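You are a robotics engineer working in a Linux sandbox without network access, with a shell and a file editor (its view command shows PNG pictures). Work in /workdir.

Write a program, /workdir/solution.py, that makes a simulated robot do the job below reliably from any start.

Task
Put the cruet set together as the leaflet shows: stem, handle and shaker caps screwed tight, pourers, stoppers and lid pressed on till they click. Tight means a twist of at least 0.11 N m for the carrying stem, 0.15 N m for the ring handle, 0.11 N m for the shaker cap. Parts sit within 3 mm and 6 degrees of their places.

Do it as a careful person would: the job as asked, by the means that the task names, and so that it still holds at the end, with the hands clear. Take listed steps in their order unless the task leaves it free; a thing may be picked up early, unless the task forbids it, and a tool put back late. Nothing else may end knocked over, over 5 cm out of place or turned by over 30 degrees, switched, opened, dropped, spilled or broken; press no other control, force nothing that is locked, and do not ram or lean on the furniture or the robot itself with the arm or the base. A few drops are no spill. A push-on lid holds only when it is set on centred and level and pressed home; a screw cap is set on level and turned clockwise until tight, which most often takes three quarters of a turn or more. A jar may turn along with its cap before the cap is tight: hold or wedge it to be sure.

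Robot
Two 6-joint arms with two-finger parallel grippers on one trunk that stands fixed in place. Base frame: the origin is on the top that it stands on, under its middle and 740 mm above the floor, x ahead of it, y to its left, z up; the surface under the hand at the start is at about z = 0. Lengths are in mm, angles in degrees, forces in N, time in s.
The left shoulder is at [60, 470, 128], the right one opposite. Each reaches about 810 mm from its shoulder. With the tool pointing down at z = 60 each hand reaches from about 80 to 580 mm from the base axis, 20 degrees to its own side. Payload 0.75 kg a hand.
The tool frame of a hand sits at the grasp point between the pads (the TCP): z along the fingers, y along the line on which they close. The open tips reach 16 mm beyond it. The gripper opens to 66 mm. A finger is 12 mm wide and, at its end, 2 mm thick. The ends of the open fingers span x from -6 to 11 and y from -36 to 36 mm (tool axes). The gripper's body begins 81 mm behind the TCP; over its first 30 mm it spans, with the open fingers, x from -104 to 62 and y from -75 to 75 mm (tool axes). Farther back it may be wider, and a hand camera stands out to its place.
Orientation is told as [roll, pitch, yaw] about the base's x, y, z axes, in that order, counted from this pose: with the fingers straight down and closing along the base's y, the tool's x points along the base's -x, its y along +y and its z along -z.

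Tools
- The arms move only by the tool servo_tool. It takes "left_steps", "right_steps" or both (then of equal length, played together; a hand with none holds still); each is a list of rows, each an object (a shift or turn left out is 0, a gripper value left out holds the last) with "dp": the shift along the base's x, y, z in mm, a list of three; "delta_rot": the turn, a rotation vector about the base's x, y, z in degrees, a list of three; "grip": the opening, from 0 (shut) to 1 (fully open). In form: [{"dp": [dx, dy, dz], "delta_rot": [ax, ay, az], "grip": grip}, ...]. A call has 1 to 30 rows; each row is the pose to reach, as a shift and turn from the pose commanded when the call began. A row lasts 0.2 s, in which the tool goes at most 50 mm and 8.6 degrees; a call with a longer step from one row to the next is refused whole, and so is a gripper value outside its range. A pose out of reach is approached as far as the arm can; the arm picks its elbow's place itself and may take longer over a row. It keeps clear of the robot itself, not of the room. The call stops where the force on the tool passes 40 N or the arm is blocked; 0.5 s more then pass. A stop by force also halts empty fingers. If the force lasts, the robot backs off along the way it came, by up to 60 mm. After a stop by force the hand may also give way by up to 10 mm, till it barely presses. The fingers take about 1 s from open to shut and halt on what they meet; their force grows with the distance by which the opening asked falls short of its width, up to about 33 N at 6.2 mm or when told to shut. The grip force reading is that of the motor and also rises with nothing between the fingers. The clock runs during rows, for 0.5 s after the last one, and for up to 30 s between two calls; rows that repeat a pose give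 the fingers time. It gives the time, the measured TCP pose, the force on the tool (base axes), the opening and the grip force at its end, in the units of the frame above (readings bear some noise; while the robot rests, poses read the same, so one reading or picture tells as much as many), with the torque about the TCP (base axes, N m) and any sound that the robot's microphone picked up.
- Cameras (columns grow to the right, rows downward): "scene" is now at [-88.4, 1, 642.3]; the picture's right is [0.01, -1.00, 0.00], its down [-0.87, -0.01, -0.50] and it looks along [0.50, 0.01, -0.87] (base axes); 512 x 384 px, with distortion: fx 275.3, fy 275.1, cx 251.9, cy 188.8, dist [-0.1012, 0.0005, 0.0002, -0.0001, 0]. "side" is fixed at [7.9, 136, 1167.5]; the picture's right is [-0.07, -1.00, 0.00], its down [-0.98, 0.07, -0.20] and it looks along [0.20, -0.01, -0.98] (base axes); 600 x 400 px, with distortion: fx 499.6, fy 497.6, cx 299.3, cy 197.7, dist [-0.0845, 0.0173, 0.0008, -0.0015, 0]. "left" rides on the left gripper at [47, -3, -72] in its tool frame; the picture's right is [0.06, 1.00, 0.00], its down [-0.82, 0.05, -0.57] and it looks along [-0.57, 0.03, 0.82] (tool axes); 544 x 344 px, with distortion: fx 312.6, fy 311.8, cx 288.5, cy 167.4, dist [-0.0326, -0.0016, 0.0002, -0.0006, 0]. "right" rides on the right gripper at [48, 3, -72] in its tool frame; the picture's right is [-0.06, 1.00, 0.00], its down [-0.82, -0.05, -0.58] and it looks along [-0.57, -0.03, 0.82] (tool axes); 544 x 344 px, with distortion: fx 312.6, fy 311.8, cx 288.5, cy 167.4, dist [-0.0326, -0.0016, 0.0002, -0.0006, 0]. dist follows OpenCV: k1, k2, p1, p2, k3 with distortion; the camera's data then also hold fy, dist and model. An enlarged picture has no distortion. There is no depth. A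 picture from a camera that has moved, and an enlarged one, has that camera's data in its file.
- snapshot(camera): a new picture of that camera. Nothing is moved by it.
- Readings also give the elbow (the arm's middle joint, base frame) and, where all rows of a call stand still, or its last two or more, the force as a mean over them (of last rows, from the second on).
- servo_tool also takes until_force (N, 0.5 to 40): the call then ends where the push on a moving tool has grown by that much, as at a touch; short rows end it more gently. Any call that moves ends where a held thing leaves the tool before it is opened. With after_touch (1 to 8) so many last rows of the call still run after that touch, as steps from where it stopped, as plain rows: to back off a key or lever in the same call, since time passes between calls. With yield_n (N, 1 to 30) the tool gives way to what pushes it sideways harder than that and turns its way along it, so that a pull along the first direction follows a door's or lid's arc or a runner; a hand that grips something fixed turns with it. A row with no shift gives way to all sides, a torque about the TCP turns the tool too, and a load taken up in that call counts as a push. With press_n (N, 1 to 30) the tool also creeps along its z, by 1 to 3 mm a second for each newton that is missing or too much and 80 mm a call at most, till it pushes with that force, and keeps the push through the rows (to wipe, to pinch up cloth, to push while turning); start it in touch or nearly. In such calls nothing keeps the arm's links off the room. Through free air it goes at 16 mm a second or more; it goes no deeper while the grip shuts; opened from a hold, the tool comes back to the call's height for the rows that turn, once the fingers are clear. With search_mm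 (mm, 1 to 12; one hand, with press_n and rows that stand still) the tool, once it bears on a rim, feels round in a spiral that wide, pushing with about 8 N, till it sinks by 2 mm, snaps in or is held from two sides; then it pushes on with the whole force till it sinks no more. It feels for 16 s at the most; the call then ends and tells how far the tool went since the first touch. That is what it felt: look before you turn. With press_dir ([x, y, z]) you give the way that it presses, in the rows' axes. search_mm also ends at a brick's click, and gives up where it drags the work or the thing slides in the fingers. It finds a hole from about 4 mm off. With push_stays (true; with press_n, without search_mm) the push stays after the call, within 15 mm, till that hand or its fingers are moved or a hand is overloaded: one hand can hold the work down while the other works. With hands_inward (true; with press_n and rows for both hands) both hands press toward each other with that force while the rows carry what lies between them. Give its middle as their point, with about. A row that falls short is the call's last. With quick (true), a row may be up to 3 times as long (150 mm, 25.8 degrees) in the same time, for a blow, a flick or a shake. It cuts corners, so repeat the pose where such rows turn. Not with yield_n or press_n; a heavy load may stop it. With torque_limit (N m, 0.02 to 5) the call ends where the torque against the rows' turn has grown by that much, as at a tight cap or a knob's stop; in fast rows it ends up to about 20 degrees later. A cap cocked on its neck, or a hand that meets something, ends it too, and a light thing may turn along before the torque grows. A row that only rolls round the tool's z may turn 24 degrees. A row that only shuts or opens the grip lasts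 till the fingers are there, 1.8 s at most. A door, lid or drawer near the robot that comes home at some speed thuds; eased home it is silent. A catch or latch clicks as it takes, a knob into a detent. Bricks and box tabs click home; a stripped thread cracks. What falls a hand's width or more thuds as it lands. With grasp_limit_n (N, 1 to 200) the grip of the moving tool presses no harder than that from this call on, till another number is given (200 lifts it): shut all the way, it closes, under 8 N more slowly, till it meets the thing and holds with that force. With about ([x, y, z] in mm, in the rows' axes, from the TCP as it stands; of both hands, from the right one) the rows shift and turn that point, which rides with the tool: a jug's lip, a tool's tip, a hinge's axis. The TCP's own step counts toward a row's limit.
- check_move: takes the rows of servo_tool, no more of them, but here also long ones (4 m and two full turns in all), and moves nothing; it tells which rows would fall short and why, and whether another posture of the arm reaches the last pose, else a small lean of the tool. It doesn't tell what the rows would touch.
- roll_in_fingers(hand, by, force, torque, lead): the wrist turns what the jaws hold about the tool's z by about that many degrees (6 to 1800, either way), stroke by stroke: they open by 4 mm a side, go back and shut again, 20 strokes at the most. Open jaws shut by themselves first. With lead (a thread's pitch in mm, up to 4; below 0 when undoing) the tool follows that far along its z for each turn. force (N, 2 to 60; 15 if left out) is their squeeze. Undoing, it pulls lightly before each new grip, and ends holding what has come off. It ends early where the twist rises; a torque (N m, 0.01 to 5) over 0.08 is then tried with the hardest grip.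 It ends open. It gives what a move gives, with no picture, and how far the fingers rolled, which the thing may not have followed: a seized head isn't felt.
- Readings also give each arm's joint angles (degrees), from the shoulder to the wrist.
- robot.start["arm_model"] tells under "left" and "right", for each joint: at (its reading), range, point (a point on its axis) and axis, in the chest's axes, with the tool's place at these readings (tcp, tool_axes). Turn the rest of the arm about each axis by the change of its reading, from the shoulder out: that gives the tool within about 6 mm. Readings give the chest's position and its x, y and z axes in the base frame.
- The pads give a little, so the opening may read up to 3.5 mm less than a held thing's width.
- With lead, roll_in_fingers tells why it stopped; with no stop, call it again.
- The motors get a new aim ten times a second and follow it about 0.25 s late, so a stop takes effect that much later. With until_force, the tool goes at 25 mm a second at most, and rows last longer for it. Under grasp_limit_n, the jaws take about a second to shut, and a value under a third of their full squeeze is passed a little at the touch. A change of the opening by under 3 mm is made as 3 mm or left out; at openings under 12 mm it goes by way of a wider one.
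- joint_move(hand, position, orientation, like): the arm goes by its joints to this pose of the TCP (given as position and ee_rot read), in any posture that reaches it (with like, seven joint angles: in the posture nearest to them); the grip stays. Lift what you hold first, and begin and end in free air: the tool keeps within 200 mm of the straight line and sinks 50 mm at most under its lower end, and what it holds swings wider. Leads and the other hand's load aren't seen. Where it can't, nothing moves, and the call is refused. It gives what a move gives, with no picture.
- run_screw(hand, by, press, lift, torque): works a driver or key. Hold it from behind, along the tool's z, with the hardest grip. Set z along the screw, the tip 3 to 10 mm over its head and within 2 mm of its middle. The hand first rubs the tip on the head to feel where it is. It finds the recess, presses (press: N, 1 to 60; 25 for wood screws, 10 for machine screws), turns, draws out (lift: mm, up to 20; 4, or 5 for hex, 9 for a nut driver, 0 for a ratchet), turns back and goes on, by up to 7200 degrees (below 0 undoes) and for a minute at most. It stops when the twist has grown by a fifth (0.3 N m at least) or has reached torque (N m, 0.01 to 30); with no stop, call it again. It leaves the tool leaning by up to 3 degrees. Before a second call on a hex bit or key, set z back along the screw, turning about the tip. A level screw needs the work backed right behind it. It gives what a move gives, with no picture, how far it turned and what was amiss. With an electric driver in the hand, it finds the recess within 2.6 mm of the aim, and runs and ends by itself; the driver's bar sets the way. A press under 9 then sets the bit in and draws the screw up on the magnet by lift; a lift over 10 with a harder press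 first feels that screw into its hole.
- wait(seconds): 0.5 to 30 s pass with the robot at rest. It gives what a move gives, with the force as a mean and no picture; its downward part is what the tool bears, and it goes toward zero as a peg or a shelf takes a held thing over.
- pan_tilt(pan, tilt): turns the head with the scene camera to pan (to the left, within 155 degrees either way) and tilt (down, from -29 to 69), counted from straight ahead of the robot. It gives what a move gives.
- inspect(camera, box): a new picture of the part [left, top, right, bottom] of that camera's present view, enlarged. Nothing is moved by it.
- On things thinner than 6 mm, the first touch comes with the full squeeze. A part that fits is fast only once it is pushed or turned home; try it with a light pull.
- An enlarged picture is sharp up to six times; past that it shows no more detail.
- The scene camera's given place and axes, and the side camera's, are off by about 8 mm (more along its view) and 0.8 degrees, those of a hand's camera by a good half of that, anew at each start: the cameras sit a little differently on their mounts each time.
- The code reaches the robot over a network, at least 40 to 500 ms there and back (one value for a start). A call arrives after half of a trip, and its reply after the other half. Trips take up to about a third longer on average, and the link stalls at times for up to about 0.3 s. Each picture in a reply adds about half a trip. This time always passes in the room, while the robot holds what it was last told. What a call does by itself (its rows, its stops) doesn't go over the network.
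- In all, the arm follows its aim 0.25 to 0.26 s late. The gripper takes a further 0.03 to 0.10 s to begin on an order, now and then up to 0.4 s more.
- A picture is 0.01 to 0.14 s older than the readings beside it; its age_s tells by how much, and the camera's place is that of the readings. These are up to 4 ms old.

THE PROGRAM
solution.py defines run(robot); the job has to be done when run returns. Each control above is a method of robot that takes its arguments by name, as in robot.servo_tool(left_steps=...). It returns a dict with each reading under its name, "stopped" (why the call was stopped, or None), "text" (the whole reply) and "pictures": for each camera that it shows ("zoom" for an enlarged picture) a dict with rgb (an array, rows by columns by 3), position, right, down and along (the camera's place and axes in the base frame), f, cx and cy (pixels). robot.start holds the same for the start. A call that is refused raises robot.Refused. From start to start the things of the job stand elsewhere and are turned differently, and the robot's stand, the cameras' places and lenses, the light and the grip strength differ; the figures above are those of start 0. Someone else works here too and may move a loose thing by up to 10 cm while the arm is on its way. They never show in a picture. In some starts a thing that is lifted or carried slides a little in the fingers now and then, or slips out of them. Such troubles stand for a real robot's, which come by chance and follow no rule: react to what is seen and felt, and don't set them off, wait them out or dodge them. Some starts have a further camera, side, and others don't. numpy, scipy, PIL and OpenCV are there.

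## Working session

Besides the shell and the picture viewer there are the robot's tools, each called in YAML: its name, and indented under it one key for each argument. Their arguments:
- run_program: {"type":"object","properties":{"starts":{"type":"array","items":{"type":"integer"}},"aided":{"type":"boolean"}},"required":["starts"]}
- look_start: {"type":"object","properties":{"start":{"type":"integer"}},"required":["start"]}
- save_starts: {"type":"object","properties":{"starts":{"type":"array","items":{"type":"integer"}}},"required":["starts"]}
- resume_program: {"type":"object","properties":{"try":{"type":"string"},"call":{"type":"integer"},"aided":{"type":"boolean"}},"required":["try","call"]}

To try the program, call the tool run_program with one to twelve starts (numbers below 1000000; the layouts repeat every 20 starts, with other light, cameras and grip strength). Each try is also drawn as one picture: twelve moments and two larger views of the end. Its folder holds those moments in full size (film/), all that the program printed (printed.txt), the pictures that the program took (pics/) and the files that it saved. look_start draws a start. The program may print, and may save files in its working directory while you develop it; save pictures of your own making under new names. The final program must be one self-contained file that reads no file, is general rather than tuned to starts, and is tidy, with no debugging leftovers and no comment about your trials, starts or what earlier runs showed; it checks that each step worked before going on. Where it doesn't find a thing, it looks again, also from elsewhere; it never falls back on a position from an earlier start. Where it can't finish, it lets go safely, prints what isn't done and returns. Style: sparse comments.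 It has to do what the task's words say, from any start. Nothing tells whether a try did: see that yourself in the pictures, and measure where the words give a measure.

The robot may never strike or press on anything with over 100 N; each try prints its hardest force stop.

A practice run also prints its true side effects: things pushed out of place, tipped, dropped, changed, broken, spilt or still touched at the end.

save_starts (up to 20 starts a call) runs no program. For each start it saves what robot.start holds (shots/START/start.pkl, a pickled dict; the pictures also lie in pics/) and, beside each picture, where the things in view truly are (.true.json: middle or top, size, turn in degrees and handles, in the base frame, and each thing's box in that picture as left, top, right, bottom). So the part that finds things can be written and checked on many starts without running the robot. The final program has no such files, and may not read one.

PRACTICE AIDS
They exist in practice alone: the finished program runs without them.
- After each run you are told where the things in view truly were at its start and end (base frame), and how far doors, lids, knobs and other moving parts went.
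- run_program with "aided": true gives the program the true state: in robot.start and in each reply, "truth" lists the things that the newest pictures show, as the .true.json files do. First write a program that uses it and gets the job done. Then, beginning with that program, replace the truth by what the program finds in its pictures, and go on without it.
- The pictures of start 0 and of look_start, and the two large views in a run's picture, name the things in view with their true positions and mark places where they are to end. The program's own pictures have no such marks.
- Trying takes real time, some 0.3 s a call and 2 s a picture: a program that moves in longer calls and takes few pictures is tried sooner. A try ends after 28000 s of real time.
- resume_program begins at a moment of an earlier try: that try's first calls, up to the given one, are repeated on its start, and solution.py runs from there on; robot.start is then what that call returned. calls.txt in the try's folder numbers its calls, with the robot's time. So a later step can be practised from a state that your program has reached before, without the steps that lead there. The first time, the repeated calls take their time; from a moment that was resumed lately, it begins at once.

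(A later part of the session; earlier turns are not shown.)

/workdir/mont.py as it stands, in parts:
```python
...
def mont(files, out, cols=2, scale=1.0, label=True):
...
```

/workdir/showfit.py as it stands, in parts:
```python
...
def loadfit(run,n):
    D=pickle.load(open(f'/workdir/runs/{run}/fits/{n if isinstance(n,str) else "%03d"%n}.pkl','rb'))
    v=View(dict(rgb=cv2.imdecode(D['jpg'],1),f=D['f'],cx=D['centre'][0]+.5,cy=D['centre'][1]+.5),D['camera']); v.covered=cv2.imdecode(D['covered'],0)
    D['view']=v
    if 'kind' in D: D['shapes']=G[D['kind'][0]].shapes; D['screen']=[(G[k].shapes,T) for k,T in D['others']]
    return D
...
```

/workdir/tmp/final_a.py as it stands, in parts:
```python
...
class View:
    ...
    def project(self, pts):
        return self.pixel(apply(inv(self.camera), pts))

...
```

```bash
cd /workdir && cat src/fit.py exp/drop.py; cat tmp/f.sh
```

```text
# ---------------------------------------------------------------- shapes

class Lathe:
    """Solid of revolution; the outline runs from the bottom up as (radius, height, crisp edge)."""

    def __init__(self, outline, rings=(), at=(0.0, 0.0)):
        self.r, self.z, self.crisp = np.array(outline, float).T
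        self.rings, self.at = rings, np.array([*at, 0.0])
        self.rising = self.z + 1e-6 * np.arange(len(self.z))

    def inside(self, p, margin):
        p = p - self.at
        z = p[..., 2]
        return ((z > self.z[0] - margin) & (z < self.z[-1] + margin)
                & (np.hypot(p[..., 0], p[..., 1]) < np.interp(z, self.rising, self.r) + margin))

    def contour(self, eye, step):
        eye = eye - self.at
        r, z = np.r_[0, self.r, 0], np.r_[self.z[0], self.z, self.z[-1]]
        dr, dz = np.diff(r), np.diff(z)
        rho, facing = max(np.hypot(eye[0], eye[1]), 1e-6), np.arctan2(eye[1], eye[0])
        out = [circle(rr, zz, step) for rr, zz in self.rings]
        for i in range(1, len(r) - 1):
            P, D = circle(r[i], z[i], step)
            toward = (P[:, :2] @ eye[:2]) / r[i] - r[i]
            below, above = (dz[k] * toward - dr[k] * (eye[2] - z[i]) > 0 for k in (i - 1, i))
            keep = (below | above) if self.crisp[i - 1] else (below ^ above)
            out.append((P[keep], D[keep]))
            c = (r[i] - dr[i] / dz[i] * (z[i] - eye[2])) / rho if dz[i] > 1e-6 else 2
            if abs(c) < 1:
                for a in facing + np.array([-1, 1]) * np.arccos(c):
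                    u = np.array([np.cos(a), np.sin(a), 0])
                    out.append(line(u * r[i] + Z * z[i], u * r[i + 1] + Z * z[i + 1], step))
        P, D = join(out)
        return P + self.at, D


class Slab:
    """Upright box with rounded corners."""

    def __init__(self, half_x, half_y, corner, low, high, lines=()):
        self.half, self.corner, self.low, self.high = np.array([half_x, half_y]), corner, low, high
        self.lines = lines

    def inside(self, p, margin):
        over = np.maximum(np.abs(p[..., :2]) - (self.half - self.corner), 0)
        return ((p[..., 2] > self.low - margin) & (p[..., 2] < self.high + margin)
                & (np.hypot(over[..., 0], over[..., 1]) < self.corner + margin))

    def contour(self, eye, step):
        out = [make(step) for make in self.lines]
        for z in (self.low, self.high):
            P, D = rectangle(*self.half, z, step, trim=self.corner)
            seen = (np.cross(D, Z) * (eye - P)).sum(1) > 0
            keep = seen | ((eye[2] > z) == (z == self.high))
            out.append((P[keep], D[keep]))
        posts = np.array([[1, 1], [-1, 1], [-1, -1], [1, -1]]) * (self.half - self.corner)
        ahead = unit(-eye[:2])
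        across = np.array([-ahead[1], ahead[0]])
        if np.any(np.abs(eye[:2]) > self.half):
            for s in (-1, 1):
                rel = posts - eye[:2]
                k = np.argmax(np.arctan2(s * rel @ across, rel @ ahead))
                c = posts[k] + s * self.corner * unit([-rel[k, 1], rel[k, 0]])
                out.append(line(np.r_[c, self.low + 1], np.r_[c, self.high - 1], step))
        return join(out)


class Hoop:
    """Torus that stands in the x-z plane."""

    def __init__(self, radius, tube, height):
        self.radius, self.tube, self.height = radius, tube, height

    def inside(self, p, margin):
        return np.hypot(np.hypot(p[..., 0], p[..., 2] - self.height) - self.radius, p[..., 1]) < self.tube + margin

    def contour(self, eye, step):
        C, D = (v[:, [0, 2, 1]] for v in circle(self.radius, 0, step))
        C = C + Z * self.height
        rays = (C - eye) / np.linalg.norm(C - eye, axis=1)[:, None]
        n = np.cross(D, rays)
        slant = np.linalg.norm(n, axis=1)
        keep = slant > 0.35
        out = [(C[keep] + s * self.tube * n[keep] / slant[keep, None], D[keep]) for s in (-1, 1)]
        for i in np.flatnonzero(~keep & (slant <= np.roll(slant, 1)) & (slant < np.roll(slant, -1))):
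            side = unit(np.cross(rays[i], Y))
            P, along = (v @ [side, np.cross(rays[i], side), rays[i]] for v in circle(self.tube, 0, step / 2))
            out.append((C[i] + P, along))
        return join(out)


def circle(r, z, step, at=(0.0, 0.0)):
    a = np.linspace(0, 2 * np.pi, max(8, int(2 * np.pi * r / step)), endpoint=False)
    c, s = np.cos(a), np.sin(a)
    return np.column_stack([at[0] + r * c, at[1] + r * s, z + 0 * a]), np.column_stack([-s, c, 0 * a])


def line(a, b, step):
    n = max(1, int(round(np.linalg.norm(b - a) / step)))
    return a + np.outer((np.arange(n) + 0.5) / n, b - a), np.tile(unit(b - a), (n, 1))


def rectangle(hx, hy, z, step, at=(0.0, 0.0), trim=1.5):
    c = np.array([[hx, hy, z], [-hx, hy, z], [-hx, -hy, z], [hx, -hy, z]]) + [*at, 0]
    return join([line(a + trim * unit(b - a), b - trim * unit(b - a), step) for a, b in zip(c, np.roll(c, -1, 0))])


def join(pieces):
    return np.concatenate([p for p, _ in pieces]), np.concatenate([d for _, d in pieces])


MARCH = np.array([1, 2, 3.5, 5, 7, 10, 13, 17, 21, 26, 32, 39, 47, 56, 66, 78, 92, 108, 126])


def hidden(shapes, P, eye, margin):
    """Which points the shapes hide; each ray is probed near its point and where it passes the shapes."""
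    rays = eye - P
    rays /= np.linalg.norm(rays, axis=1)[:, None]
    lead = np.maximum(-(P * rays).sum(1, keepdims=True) - 25, 0)
    steps = np.c_[MARCH + 0 * lead, MARCH + lead] if lead.max(initial=0) > 15 else MARCH[None]
    pts = P[:, None] + steps[..., None] * rays[:, None]
    return np.any([s.inside(pts, margin).any(1) for s in shapes], axis=0)


def outline(shapes, eye, step):
    """Edge points and their directions, as seen from an eye in the thing's own frame."""
    P, D = join([s.contour(eye, step) for s in shapes])
    keep = ~hidden(shapes, P, eye, -0.25)
    return P[keep], D[keep]


# ---------------------------------------------------------------- pictures and edge fitting

class View:
    """An undistorted picture with its camera frame and a mask of what the fingers cover."""

    def __init__(self, picture, camera):
        self.rgb = picture['rgb']
        self.f, self.centre = picture['f'], np.array([picture['cx'], picture['cy']]) - 0.5
        self.size = np.array(self.rgb.shape[1::-1])
        self.camera = camera
        self.smooth = cv2.GaussianBlur(self.rgb.astype(np.float32), (0, 0), 0.8)
        self.covered = np.zeros(self.rgb.shape[:2], np.uint8)

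    def pixel(self, pts):
        """Pixels of points given in the camera's frame."""
        return self.f * pts[..., :2] / np.maximum(pts[..., 2:], 1.0) + self.centre

    def project(self, pts):
        return self.pixel(apply(inv(self.camera), pts))

    def on_table(self, T):
        """A fitted pose moved along the line of sight till it stands on the table."""
        eye = self.camera[:3, 3]
        return standing(eye + (T[:3, 3] - eye) * eye[2] / (eye[2] - T[2, 3]), bearing(T[:, 0]))

    def clear(self, uv, border=3):
        ok = np.all((uv > border) & (uv < self.size - 1 - border), axis=-1)
        i = np.clip(uv, 0, self.size - 1).astype(int)
        return ok & (self.covered[i[..., 1], i[..., 0]] == 0)

    def sample(self, uv, image=None):
        image = self.smooth if image is None else image
        flat = uv.reshape(-1, uv.shape[-2], 2).astype(np.float32)
        out = cv2.remap(image, flat, None, cv2.INTER_LINEAR, borderMode=cv2.BORDER_REPLICATE)
        return out.reshape(uv.shape[:-1] + image.shape[2:])

    def edges(self, shapes, T, others=(), spacing=5.0):
        """Visible edge points of a thing at pose T: own coordinates, pixels and picture normals."""
        M = inv(self.camera) @ T
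        P, D = outline(shapes, inv(M)[:3, 3], max(0.5, spacing * max(M[2, 3], 60) / self.f))
        uv = self.pixel(apply(M, P))
        along = self.pixel(apply(M, P + 0.2 * D)) - uv
        size = np.linalg.norm(along, axis=1)
        keep = self.clear(uv) & (size > 0.03 * self.f / max(M[2, 3], 60)) & (apply(M, P)[:, 2] > 20)
        for other, U in others:
            if keep.any():
                back = inv(U)
                keep[keep] = ~hidden(other, apply(back @ T, P[keep]), apply(back, self.camera[:3, 3]), 1.2)
        along = along[keep] / size[keep, None]
        return P[keep], uv[keep], np.column_stack([-along[:, 1], along[:, 0]])

    def profiles(self, uv, normal, reach):
        """Edge strength along each normal, from -reach to reach pixels."""
        steps = np.arange(-reach - 1, reach + 2.0)
        along = np.column_stack([normal[:, 1], -normal[:, 0]])
        line_pts = uv[:, None] + steps[None, :, None] * normal[:, None]
        colour = sum(self.sample(line_pts + k * along[:, None]) for k in (-1.5, 0, 1.5)) / 3
        strength = np.linalg.norm(colour[:, 2:] - colour[:, :-2], axis=2) / 2
        return strength * self.clear(line_pts[:, 1:-1], 1)

    def match(self, uv, normal, reach):
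        """Offset of the likeliest edge along each normal, and how far it can be trusted."""
        g = self.profiles(uv, normal, reach + 1)
        mid = g[:, 1:-1]
        offsets = np.arange(-reach, reach + 1.0)
        peak = (mid >= g[:, :-2]) & (mid > g[:, 2:])
        merit = peak * mid / (mid + 10) * np.exp(-0.5 * (offsets / (0.6 * reach)) ** 2)
        k, rows = merit.argmax(1), np.arange(len(g))
        a, b, c = g[rows, k], g[rows, k + 1], g[rows, k + 2]
        fine = 0.5 * (a - c) / np.minimum(a - 2 * b + c, -1e-6)
        return offsets[k] + np.clip(fine, -0.5, 0.5), (merit[rows, k] > 0) * b * b / (b * b + 25)

    def best_shift(self, uv, normal, reach):
        """The shift in the picture that puts the most edge under the given edge points."""
        stride = max(1.0, reach / 22)
        blur = cv2.GaussianBlur(self.smooth, (0, 0), 0.6 * stride)
        gx, gy = (cv2.Sobel(blur, cv2.CV_32F, *d) / 8 * stride ** 0.5 for d in ((1, 0), (0, 1)))
        free = (self.covered == 0).astype(np.float32)
        tensor = np.dstack([(gx * gx).sum(2), 2 * (gx * gy).sum(2), (gy * gy).sum(2)]) * free[..., None]
        every = max(1, len(uv) // 160)
        uv, normal = uv[::every], normal[::every]
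        grid = np.arange(-reach, reach + 0.1, stride)
        shifts = np.stack(np.meshgrid(grid, grid), -1).reshape(-1, 2)
        t = self.sample(uv[None] + shifts[:, None], tensor)
        across = (t * np.column_stack([normal[:, 0] ** 2, normal[:, 0] * normal[:, 1], normal[:, 1] ** 2])).sum(2)
        total = t[..., 0] + t[..., 2]
        score = (np.maximum(across, 0) ** 2 / (total + 1e-3) / (total + 16)).mean(1)
        return shifts[np.argmax(score - 0.04 * (shifts ** 2).sum(1) / reach ** 2)]


class Fit:
    """A fitted pose, with the share of edge points that were found and their number."""

    def __init__(self, pose, share, count, information=None):
        self.pose, self.share, self.count, self.information = pose, share, count, information


def best_of(*fits):
    return max(fits, key=lambda fit: fit.share)


def belief(shift, rotation, axes=np.eye(3), pivot=np.zeros(3)):
    """Information matrix of a pose known to so many mm and degrees along given axes, about a pivot."""
    sigma = np.r_[np.broadcast_to(shift, 3), np.broadcast_to(rotation, 3)]
    lever = np.eye(6)
    lever[:3, 3:] = np.radians(np.cross(np.eye(3), pivot)).T
    A = np.kron(np.eye(2), axes.T) @ lever
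    return A.T @ np.diag(1.0 / sigma ** 2) @ A


def pixel_rates(view, T, P):
    """Pixels per mm of shift and per degree of turn of a thing, for each of its points."""
    arm = P @ T[:3, :3].T
    c = apply(inv(view.camera), arm + T[:3, 3])
    d = np.zeros((len(P), 2, 3))
    d[:, 0, 0] = d[:, 1, 1] = view.f / c[:, 2]
    d[:, :, 2] = -view.f * c[:, :2] / c[:, 2:] ** 2
    d = d @ view.camera[:3, :3].T
    return np.concatenate([d, np.radians(np.cross(arm[:, None], d))], axis=2)


def refine(views, shapes, guess, prior, others=(), search=0.0, start=None):
    """Fits a thing's pose to the edges in the views; search is how many mm the guess may be off."""
    T = guess if start is None else start
    main = views[0]
    if search:
        P, uv, normal = main.edges(shapes, T, others)
        if len(P) < 12:
            return Fit(T, 0.0, 0)
        depth = apply(inv(main.camera) @ T, P)[:, 2].mean()
        shift = main.best_shift(uv, normal, max(4.0, search * main.f / depth))
        J = pixel_rates(main, T, P).mean(0)
        T = step_pose(T, np.linalg.solve(4 * J.T @ J + prior, 4 * J.T @ shift))
    share = count = 0
    H = np.zeros((6, 6))
    for reach in (12, 8, 5, 3, 3):
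        found = []
        for view in views:
            P, uv, normal = view.edges(shapes, T, others)
            if len(P):
                offset, trust = view.match(uv, normal, reach)
                found.append((view, P, uv + offset[:, None] * normal, normal, trust))
        count = sum(len(f[1]) for f in found)
        if count < 12:
            return Fit(T, 0.0, count)
        trust = np.concatenate([f[4] for f in found])
        for width in (0.6 * reach, 0.35 * reach, 0.25 * reach):
            J = np.concatenate([(pixel_rates(v, T, P) * n[..., None]).sum(1) for v, P, _, n, _ in found])
            miss = np.concatenate([((aim - v.project(apply(T, P))) * n).sum(1) for v, P, aim, n, _ in found])
            w = trust / (1 + (miss / width) ** 2) ** 2 * min(0.5, 60.0 / count)
            H = J.T @ (J * w[:, None])
            T = step_pose(T, np.linalg.solve(H + prior, J.T @ (w * miss) - prior @ pose_gap(T, guess)))
        share = float(np.mean(trust * np.exp(-0.5 * (miss / 1.2) ** 2)))
    return Fit(T, share, count, H)

_start = int(os.getcwd().split('start')[-1])
_rng = np.random.default_rng(_start)
_names = [s[0] for s in STEPS]
DROPS = {_names[(_start + k) % 14] for k in (0, 3, 5, 8, 11)} if _start >= 320 else set()
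log('DROPS', DROPS)
_follow = Arm.follow
def follow(self, postures):
    if self.load and self.load.name in DROPS:
        DROPS.discard(self.load.name)
        path = [T for a, b in zip(postures, postures[1:]) for T in between(self.hand, a, b, 20.0, 7.5)]
        n = int(_rng.integers(2, 7))
        self.play(path[:n])
        log('DROP', self.load.name, n, self.load.pose[:3, 3])
        self.send([{'grip': min(1.0, (self.width + 14) / 66)}] * 4)
        self.send([{'grip': 1.0}] * 8)
        self.play([shifted(self.pose, k * 20 * Z) for k in range(1, 6)])
        self.shut()
    _follow(self, postures)
Arm.follow = follow
f () 
{ 
    awk "/CHECKPOINT $2 /,/$3/" runs/$1/trace.txt | grep -v "^#\|settle\|TEXT stops\|survey\|above\|vantage" | awk '/^   fit/{k=$3 $5; if(k==pk){hold=hold" | "$7" "$11$12$13$14$15$16$17; next} else {if(hold)print hold; hold=$0; pk=k; next}} {if(hold)print hold; hold=""; pk=""; print}' | cut -c1-${4:-215}
}
```

```bash
cd /workdir && . tmp/f.sh; f 030_start339 ring 'XXXX' 200 | head -150; cat showfit.py | head -60
```

```text
CHECKPOINT ring call 1486 t 2599.0
   seek pepper cap 0.3 (array([270.2, 267.9,   3.9]), array([-0., -0.,  1.])) <pepper cap 250,7 z65-80 y-137 t0 err [ 20.2 260.9 -60.8]>
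SURVEY call 1493 t 2605.0 cpu 2.9 unknown [] off []
CHOOSE ring right 0.7 0.7 0 [ 365.2 -244.9   24.9  -88.2    0.     0. ]  False
   options [(0.67, 1), (0.33, 1), (0.28, 1), (0.22, 1), (0.15, 1)]
   fit 498 RING call 1496 share 0.67 n 181 moved [-0.3 -1.4 -2.7  0.1  0.4 -0.1] at [ 364.8 -244.8    1.4]
   found [-0.2 -1.4 -2.7  0.   0.  -0.1] <ring 368,-243 z4-64 y-89 t0 err [-3.1 -1.8 -2.6]>
   fit 499 RING call 1502 share 0.72 n 113 moved [ 0.4  1.1 -0.5 -0.   0.  -0.9] at [ 366.1 -244.     1.6] | 0.72 [0.41.1-0.5-0.0.-0.9] | 0.77 [-0.11.-0.5-0.20.5-1.1]at
   fit 502 RING call 1504 share 0.75 n 109 moved [-0.   0.1  0.   0.   0.  -0.1] at [ 364.5 -245.8   28. ] | 0.75 [-0.0.10.0.0.-0.1]at | 0.74 [-0.10.10.3-0.80.-0.1]at
     TEXT stopped in row 4 (right hand): the held thing left the tool; the commanded pose is now the measured one
SETBACK the ring has slipped out of the fingers
   seek ring 0.36 (array([237. ,  56.2,  -0. ]), array([-0., -0.,  1.])) <ring 419,-231 z-7-35 y-78 t111 err [-182.   287.2   16. ]>
   seek pepper cap 0.57 (array([ 418.9, -238.4,    0. ]), array([0., 0., 1.])) <pepper cap 223,-122 z65-80 y-134 t0 err [ 195.9 -116.4  -64.7]>
   seek ring 0.42 (array([ 138.6, -212. ,    3. ]), array([-0.3,  0. ,  0.9])) <ring 419,-231 z-7-35 y-78 t111 err [-290.4   19.2   17.3]>
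SURVEY call 1514 t 2635.3 cpu 14.3 unknown [] off [('ring', '<ring 419,-231 z-7-35 y-78 t111 err [-290.4   19.2   17.3]>')]
CHOOSE ring right 6.6 6.6 10 [ 131.9 -208.2   22.3   89.   -19.4   10. ]  False
   options [(0.27, 1), (0.24, 1), (0.21, 1), (0.18, 1), (0.15, 1)]
   fit 505 RING call 1517 share 0.29 n 155 moved [ 0.8 -9.8 -0.4  1.7 -2.2  4. ] at [ 139.4 -221.8    2.6]
SETBACK the ring is not where it was seen
   seek ring 0.37 (array([234.8,  54.5,  -0. ]), array([-0., -0.,  1.])) <ring 419,-231 z-7-35 y-78 t111 err [-184.2  285.5   16. ]>
   seek pepper cap 0.56 (array([ 418.8, -238.3,    0.1]), array([-0.,  0.,  1.])) <pepper cap 223,-122 z65-80 y-134 t0 err [ 195.8 -116.3  -64.6]>
   seek ring 0.42 (array([173.2, -94. ,   4.7]), array([-0.3,  0.1,  0.9])) <ring 419,-231 z-7-35 y-78 t111 err [-255.2  139.    19.1]>
SURVEY call 1525 t 2666.7 cpu 14.2 unknown [] off [('ring', '<ring 419,-231 z-7-35 y-78 t111 err [-255.2  139.    19.1]>')]
CHOOSE ring right 152.7 152.7 0 [167.  -91.1  24.5  77.7 -18.8   0. ]  False
   options [(0.31, 1), (0.23, 1), (0.23, 1), (0.17, 1), (0.15, 1)]
   fit 506 RING call 1527 share 0.43 n 174 moved [ 4.8  3.8  2.   0.9 -3.5  1.1] at [178.  -90.3   6.7]
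   found [ 4.8  3.8  2.  -0.6 -3.2  4.9] <ring 419,-231 z-7-35 y-78 t111 err [-252.2  142.2   20.5]>
SETBACK the right hand was stopped
   seek pepper cap 0.54 (array([ 418.9, -238.5,    0. ]), array([0., 0., 1.])) <pepper cap 223,-122 z65-80 y-134 t0 err [ 195.9 -116.5  -64.7]>
SURVEY call 1540 t 2712.6 cpu 2.9 unknown [] off [('ring', '<ring 419,-231 z-7-35 y-78 t111 err [-253.7  141.5   20.4]>')]
CHOOSE ring right 227.2 227.2 0 [ 168.4  -91.7   26.  -101.6   22.5    0. ]  False
   options [(0.42, 1), (0.2, 1), (0.2, 1), (0.19, 1), (0.18, 1)]
   fit 507 RING call 1544 share 0.45 n 173 moved [ 3.7 10.8 -0.7 -0.1 -1.  -0.1] at [180.2 -81.1   6. ]
   found [ 3.7 10.8 -0.7 -0.2 -1.   0.1] <ring 419,-231 z-7-35 y-78 t111 err [-250.5  152.3   19.5]>
SETBACK the fingers do not get down to the ring
   seek pepper cap 0.57 (array([ 418.9, -238.3,    0.1]), array([-0.,  0.,  1.])) <pepper cap 223,-122 z65-80 y-133 t0 err [ 195.9 -116.3  -64.6]>
SURVEY call 1557 t 2756.4 cpu 2.9 unknown [] off [('ring', '<ring 419,-231 z-7-35 y-78 t111 err [-250.5  153.    19.6]>')]
CHOOSE ring right 279.3 279.3 0 [172.3 -77.3  25.2  77.9 -23.2   0. ]  False
   options [(0.3, 1), (0.18, 1), (0.17, 1), (0.17, 1), (0.16, 1)]
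   fit 508 RING call 1560 share 0.37 n 161 moved [ 7.7  0.7  1.1 -2.7 -1.8 -0.6] at [187.7 -79.8   7.1]
   found [ 7.7  0.7  1.1 -0.6 -2.4 -5.3] <ring 419,-231 z-7-35 y-78 t111 err [-243.7  155.1   20.1]>
SETBACK the right hand was stopped
   seek pepper cap 0.56 (array([ 418.9, -238.4,    0. ]), array([0., 0., 1.])) <pepper cap 223,-122 z65-80 y-133 t0 err [ 195.9 -116.4  -64.7]>
SURVEY call 1573 t 2792.0 cpu 2.9 unknown [] off [('ring', '<ring 419,-231 z-7-35 y-78 t111 err [-246.8  154.7   20. ]>')]
CHOOSE ring right 534.0 534.0 15 [ 174.9  -82.1   25.1 -108.4   26.2   15. ]  False
   options [(0.29, 162), (0.25, 162), (0.22, 162), (0.21, 162), (0.17, 162)]
   fit 509 RING call 1577 share 0.45 n 165 moved [-4.1 -0.7 -2.2 -0.   1.9  6.5] at [180.6 -81.2   4.9]
   found [-4.1 -0.7 -2.2  0.5  1.8  5.3] <ring 419,-231 z-7-35 y-78 t111 err [-250.4  152.6   18.2]>
SETBACK the fingers do not get down to the ring
   seek pepper cap 0.56 (array([ 418.9, -238.4,    0. ]), array([-0.,  0.,  1.])) <pepper cap 224,-123 z65-80 y-133 t0 err [ 194.9 -115.4  -64.7]>
SURVEY call 1590 t 2836.0 cpu 2.8 unknown [] off [('ring', '<ring 419,-231 z-7-35 y-78 t111 err [-249.8  152.6   18.3]>')]
CHOOSE ring right 310.5 316.5 0 [173.1 -77.7  24.   77.9 -23.7   0. ]  (array([ 320., -360.,    4.]), array([0., 0., 1.]))
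   options [(0.3, 1), (0.21, 1), (0.18, 1), (0.16, 1), (0.14, 1)]
   fit 510 RING call 1593 share 0.31 n 173 moved [0.7 4.7 1.2 1.  0.4 0.2] at [181.7 -76.2   6.1]
SETBACK the ring is not where it was seen
END t 2863.5 cpu 510.618135998
"""python3 showfit.py RUN out cols scale n1 n2 ... : draws saved fits (yellow guess, magenta fit)"""
from dev import *
G=load_src('kin','fit','model'); globals().update(G)
def loadfit(run,n):
    D=pickle.load(open(f'/workdir/runs/{run}/fits/{n if isinstance(n,str) else "%03d"%n}.pkl','rb'))
    v=View(dict(rgb=cv2.imdecode(D['jpg'],1),f=D['f'],cx=D['centre'][0]+.5,cy=D['centre'][1]+.5),D['camera']); v.covered=cv2.imdecode(D['covered'],0)
    D['view']=v
    if 'kind' in D: D['shapes']=G[D['kind'][0]].shapes; D['screen']=[(G[k].shapes,T) for k,T in D['others']]
    return D
def picture(run,n,guess=True):
    D=loadfit(run,n); v=D['view']
    if 'things' in D: return draw(v,[(G[k].shapes,T,(255,0,255)) for _,k,T in D['things']])
    im=draw(v,[(D['shapes'],D['guess'],(0,255,255))]*guess+[(D['shapes'],D['pose'],(255,0,255))],others=D['screen'])
    im[v.covered>0]=im[v.covered>0]//2+np.array([40,0,0],np.uint8)
    cv2.putText(im,f"{n} {D['share']:.2f}",(3,16),0,0.6,(0,0,255),2); return im
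if __name__=='__main__':
    run,out,cols,scale=sys.argv[1:5]; ims=[]
    for n in sys.argv[5:]:
        if ':' in n: run,n=n.split(':')
        ims.append(picture(run,int(n) if n.isdigit() else n))
    mont(ims,out,int(cols),float(scale))
```

```bash
cd /workdir && ls runs/030_start339/fits | grep '^s' | tail -9; ls runs/030_start332/fits | grep '^s' | tail -9; ls runs/030_start338/fits | grep '^s' | tail -9; grep -n "DROP ring" runs/030_start33*/trace.txt; cat src/devhook.py
```

```text
s1412.pkl
s1448.pkl
s1493.pkl
s1514.pkl
s1525.pkl
s1540.pkl
s1557.pkl
s1573.pkl
s1590.pkl
s0835.pkl
s0868.pkl
s0902.pkl
s0926.pkl
s0944.pkl
s0963.pkl
s0987.pkl
s1004.pkl
s1023.pkl
s1214.pkl
s1247.pkl
s1279.pkl
s1303.pkl
s1323.pkl
s1343.pkl
s1362.pkl
s1383.pkl
s1402.pkl
runs/030_start332/trace.txt:1585:DROP ring 2 [ 375.2 -195.1   60.3]
runs/030_start338/trace.txt:2336:DROP ring 6 [ 394.1 -121.4   83.2]


# ---------------------------------------------------------------- development only
import pickle, os, time, sys, traceback
np.set_printoptions(precision=1, suppress=True, linewidth=250)
_trace = open('trace.txt', 'w')
def log(*a):
    print(*a, file=_trace, flush=True)
SHARES, PLAN, SPY = [], [], [None]
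def _things(tr):
    tr = tr['things'] if isinstance(tr, dict) else tr
    if tr and isinstance(tr[0], list): tr = tr[0]
    return [t for t in tr or [] if 'size' in t]
class Spy:
    def __init__(s, robot):
        s.r = robot; s.n = 0; s.start = robot.start; s.Refused = robot.Refused; s.truth = {}; s.t = 0
        s.learn(robot.start.get('truth'))
        if not s.start.get('pictures') or 'scene' not in s.start['pictures']:
            s.start = dict(s.start, pictures=pickle.load(open(RESUME[0] + '/lenses.pkl', 'rb')))
        pickle.dump({k: dict(v, rgb=np.zeros(v['rgb'].shape[:2] + (0,), np.uint8)) for k, v in s.start['pictures'].items()}, open('lenses.pkl', 'wb'))
    def learn(s, tr):
        new = {}
        for t in _things(tr): new.setdefault(t['name'], []).append(dict(t, n=s.n))
        for k, v in new.items():
            old = [t for t in s.truth.get(k, []) if k == 'shaker cap' and len(v) < 2 and t['n'] > s.n - 7 and t['centre'] != v[0]['centre']]
            s.truth[k] = v + old[:1]
    def __getattr__(s, name):
        f = getattr(s.r, name)
        def call(**kw):
            s.n += 1
            r = f(**kw)
            s.learn(r.get('truth')); s.t = r.get('t', s.t)
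            if name not in ('inspect', 'snapshot'):
                h = kw.get('hand') or ('left' if 'left_steps' in kw else 'right')
                rows = kw.get(h + '_steps', [{}])
                o = {k: v for k, v in kw.items() if 'steps' not in k and k not in ('like', 'position', 'orientation', 'hand', 'grasp_limit_n')}
                last = {k: np.round(v, 1).tolist() for k, v in rows[-1].items()}
                if h + '_position' in r:
                    log(f"#{s.n} t={r['t']} {name} {h} n={len(rows)} {list(last.values())} {o or ''} -> p={r[h+'_position']} r={r[h+'_ee_rot']} F={r[h+'_contact_force']} M={r[h+'_torque']} w={r[h+'_width']} g={r[h+'_grip_force']}", 'STOP' if r['stopped'] else '')
                extra = [l for l in r['text'].split('\n') if l and not l.startswith(('left_', 'right_', 't:', 'chest', 'head pan', 'truth')) and 'joints allow' not in l]
                if extra: log('     TEXT', ' | '.join(extra)[:400])
            return r
        return call
_refine = refine
_count = [0]
os.makedirs('fits', exist_ok=True)
def _kinds(shapes): return [k for k, g in globals().items() if isinstance(g, Kind) and g.shapes is shapes]
def _jpg(rgb, q=95): return cv2.imencode('.jpg', rgb, [cv2.IMWRITE_JPEG_QUALITY, q, cv2.IMWRITE_JPEG_SAMPLING_FACTOR, cv2.IMWRITE_JPEG_SAMPLING_FACTOR_444])[1]
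def refine(views, shapes, guess, prior, others=(), search=0.0, start=None):
    f = _refine(views, shapes, guess, prior, others, search, start)
    if not search and start is not None:
        _count[0] += 1
        v = views[0]
        pickle.dump(dict(jpg=_jpg(v.rgb), f=v.f, centre=v.centre, camera=v.camera, covered=cv2.imencode('.png', v.covered)[1], kind=_kinds(shapes), guess=guess, prior=prior, pose=f.pose, share=f.share,
                         others=[(_kinds(o)[0], T) for o, T in others]), open(f'fits/{_count[0]:03d}.pkl', 'wb'))
        log(f'   fit {_count[0]} {_kinds(shapes)[0]} call {SPY[0].n} share {f.share:.2f} n {f.count} moved', pose_gap(f.pose, guess), 'at', f.pose[:3, 3])
    return f
_survey = Bench.survey
def survey(self, view):
    t0 = time.process_time()
    try: _survey(self, view)
    finally:
        pickle.dump(dict(jpg=_jpg(view.rgb, 90), f=view.f, centre=view.centre, camera=view.camera, covered=cv2.imencode('.png', view.covered)[1], truth=SPY[0].truth,
                         things=[(t.name, _kinds(t.kind.shapes)[0], t.pose) for t in self.things()]), open(f'fits/s{SPY[0].n:04d}.pkl', 'wb'))
        bad = [(t.name, TRUE(t)) for t in self.things() if t.kind is not TRAY and ERROR(t) > 5]
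        log('SURVEY call', SPY[0].n, 't', SPY[0].t, f'cpu {time.process_time() - t0:.1f}', 'unknown', [n for n, p in self.parts.items() if p.pose is None], 'off', bad)
Bench.survey = survey
ALIAS = {'stem': 'carrying stem', 'pot': 'toothpick pot', 'lid': 'toothpick lid', 'ring': 'ring handle', 'block': 'cruet block', 'salt cap': 'shaker cap', 'pepper cap': 'shaker cap'}
def _true(thing, T):
    T = thing.pose if T is None else T
    c = SPY[0].truth.get(ALIAS.get(thing.name, thing.name))
    if not c or T is None: return None, None
    mid = apply(T, (23 if thing.kind is BLOCK else thing.kind.height / 2) * Z)
    t = min(c, key=lambda t: np.linalg.norm(mid - t['centre']))
    return t, mid - t['centre']
def ERROR(thing):
    t, e = _true(thing, None)
    return np.linalg.norm(e) if t else 0
def TRUE(thing, T=None):
    t, e = _true(thing, T)
    return f"<{thing.name} {t['centre'][0]:.0f},{t['centre'][1]:.0f} z{t['foot_top_z'][0]:.0f}-{t['foot_top_z'][1]:.0f} y{t['yaw']:.0f} t{t['tilt']} err {e}{' old' * (t['n'] < SPY[0].n - 7)}>" if t else ''
def checkpoint(job, tag):
    name = lambda t: t and t.name
    S = dict(arms=[(a.offsets, a.mount, a.nominal, a.in_hand, name(a.load), a.aim, a.trim, a.drive, a.adrift) for a in job.arms], flat=[t.pose for t in (job.block, *job.trays, *job.cups)], head=job.head_error,
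             parts={n: (p.pose, name(p.base), p.place, p.turned, p.snapped, p.done, p.held_before) for n, p in job.parts.items()}, n=SPY[0].n)
    pickle.dump(S, open(f'cp_{tag}.pkl', 'wb')); log('CHECKPOINT', tag, 'call', SPY[0].n, 't', SPY[0].t)
def restore(robot, path):
    job = Job(robot); S = pickle.load(open(path, 'rb')); get = lambda n: n and job.parts.get(n, job.block)
    robot.n = S['n']; job.head_error = S['head']
    for t, T in zip((job.block, *job.trays, *job.cups), S['flat']): t.pose = T
    for n, s in S['parts'].items(): p = job.parts[n]; p.pose, p.base, p.place, p.turned, p.snapped, p.done, p.held_before = s[0], get(s[1]), *(s + s[-1:])[2:7]
    for a, s in zip(job.arms, S['arms']): a.offsets, a.mount, a.nominal, a.in_hand = s[:4]; a.load = get(s[4]); a.aim, a.trim, a.drive, a.adrift = s[5:]
    return job
RESUME = []
_run = run
def run(robot):
    robot = SPY[0] = Spy(robot)
    try:
        if RESUME:
            job = restore(robot, f'{RESUME[0]}/cp_{RESUME[1]}.pkl')
            for n in RESUME[2:]: job.persist(job.mount, job.parts[n])
            if not RESUME[2:]: job.assemble()
            job.persist(job.withdraw, False)
        else: _run(robot)
    except Exception:
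        log(traceback.format_exc()); raise
    log('END t', robot.t, 'cpu', time.process_time())
```

```bash
cd /workdir && cat > tmp/x.py <<'E'
from showfit import *
ims=[]
for run,n,p in (('030_start339','s1514',(419,-231,14)),('030_start332','s0926',(379,-161,8)),('030_start338','s1303',(418,-53,8))):
    D=loadfit(run,n); v=D['view']; uv=v.project(np.array(p,float)).astype(int)
    print(D['truth']['ring handle'])
    im=v.rgb[max(uv[1]-70,0):uv[1]+70,uv[0]-90:uv[0]+90][...,::-1]
    ims.append(cv2.resize(im,None,fx=3,fy=3,interpolation=cv2.INTER_CUBIC))
cv2.imwrite('tmp/a.png',np.hstack(ims))
E
python3 - < tmp/x.py
```

```text
[{'name': 'ring handle', 'centre': [419.0, -231.0, 14.0], 'size': [46.0, 18.0, 60.0], 'yaw': -78.0, 'tilt': 111, 'foot_top_z': [-7.0, 35.0], 'n': 1514}]
[{'name': 'ring handle', 'centre': [379.0, -161.0, 15.0], 'size': [46.0, 18.0, 60.0], 'yaw': 143.0, 'tilt': 85, 'foot_top_z': [3.0, 28.0], 'n': 926}]
[{'name': 'ring handle', 'centre': [418.0, -53.0, 7.0], 'size': [46.0, 18.0, 60.0], 'yaw': 153.0, 'tilt': 97, 'foot_top_z': [-6.0, 19.0], 'n': 1303}]
```

View /workdir/tmp/a.png

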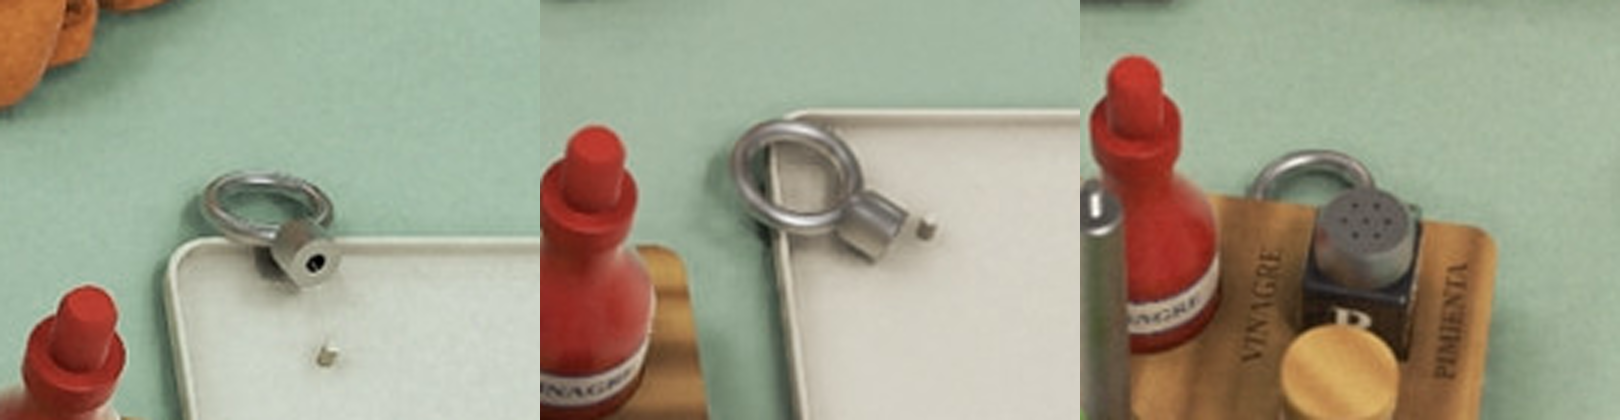

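```bash
cd /workdir && cat > tmp/x.py <<'E'
from showfit import *
ims=[]
for run,a,b in (('030_start339','s1493','s1514'),('030_start332','s0902','s0926'),('030_start338','s1279','s1303'),('030_start339','s1493','s1590')):
    A,B=(loadfit(run,n)['view'] for n in (a,b))
    print(A.rgb.shape,B.rgb.shape,A.centre,B.centre,np.median(B.smooth[A.covered==0]/(A.smooth[A.covered==0]+1)))
    d=np.linalg.norm(cv2.GaussianBlur(A.smooth-B.smooth,(0,0),1.0),axis=2)
    print(np.percentile(d[A.covered==0],[50,90,97,99]))
    im=(B.rgb[...,::-1]*0.5).astype(np.uint8); im[d>12]=(0,160,255); im[d>25]=(0,0,255)
    ims.append(im)
mont(ims,'tmp/a.png',2,0.62)
E
python3 - < tmp/x.py; python3 - <<'E'
import re,glob,collections
import numpy as np
S=collections.defaultdict(list)
for f in sorted(glob.glob('/workdir/runs/0[23]*/trace.txt')):
    L=[l for l in open(f) if l.startswith('   survey') and '=' in l]
    if 'END' not in open(f).read()[-300:] or not L: continue
    for k,v in re.findall(r'(\w+)=([\d.]+)',L[-1]): S[k].append(float(v))
for k,v in S.items(): print(k,len(v),np.round(np.sort(v)[:8],2),np.median(v))
E
```

```text
(723, 1336, 3) (723, 1336, 3) [655.91 381.71] [655.91 381.71] 0.9935752
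[1.64 3.39 4.74 7.34]
(727, 1342, 3) (727, 1342, 3) [658.79 383.45] [658.79 383.45] 0.99337864
[ 1.19  2.59  4.75 17.15]
(669, 1239, 3) (669, 1239, 3) [608.69 353.09] [608.69 353.09] 0.9936544
[ 1.71  3.69  5.93 15.03]
(723, 1336, 3) (723, 1336, 3) [655.91 381.71] [655.91 381.71] 0.99362993
[ 1.66  3.53  5.38 10.83]
oilcr 68 [0.   0.59 0.6  0.63 0.64 0.66 0.68 0.69] 0.78
oilpo 68 [0.   0.32 0.33 0.34 0.37 0.37 0.38 0.38] 0.535
oilst 68 [0.27 0.3  0.31 0.31 0.35 0.36 0.37 0.38] 0.51
vincr 68 [0.49 0.5  0.5  0.5  0.51 0.51 0.53 0.53] 0.77
vinpo 68 [0.   0.   0.   0.43 0.48 0.51 0.51 0.52] 0.67
vinst 68 [0.27 0.28 0.34 0.35 0.38 0.38 0.4  0.4 ] 0.535
potpo 68 [0.13 0.14 0.18 0.19 0.31 0.33 0.35 0.36] 0.53
pepsh 68 [0.29 0.31 0.32 0.33 0.33 0.36 0.4  0.44] 0.545
lidli 68 [0.   0.34 0.35 0.38 0.41 0.44 0.46 0.47] 0.71
stest 68 [0.03 0.29 0.3  0.34 0.34 0.36 0.37 0.39] 0.62
rinri 68 [0.26 0.28 0.3  0.33 0.34 0.34 0.35 0.36] 0.81
salca 68 [0.18 0.46 0.56 0.58 0.58 0.58 0.62 0.64] 0.745
pepca 68 [0.29 0.29 0.3  0.3  0.3  0.31 0.31 0.31] 0.5
salsh 68 [0.   0.35 0.41 0.41 0.42 0.42 0.42 0.43] 0.6
```

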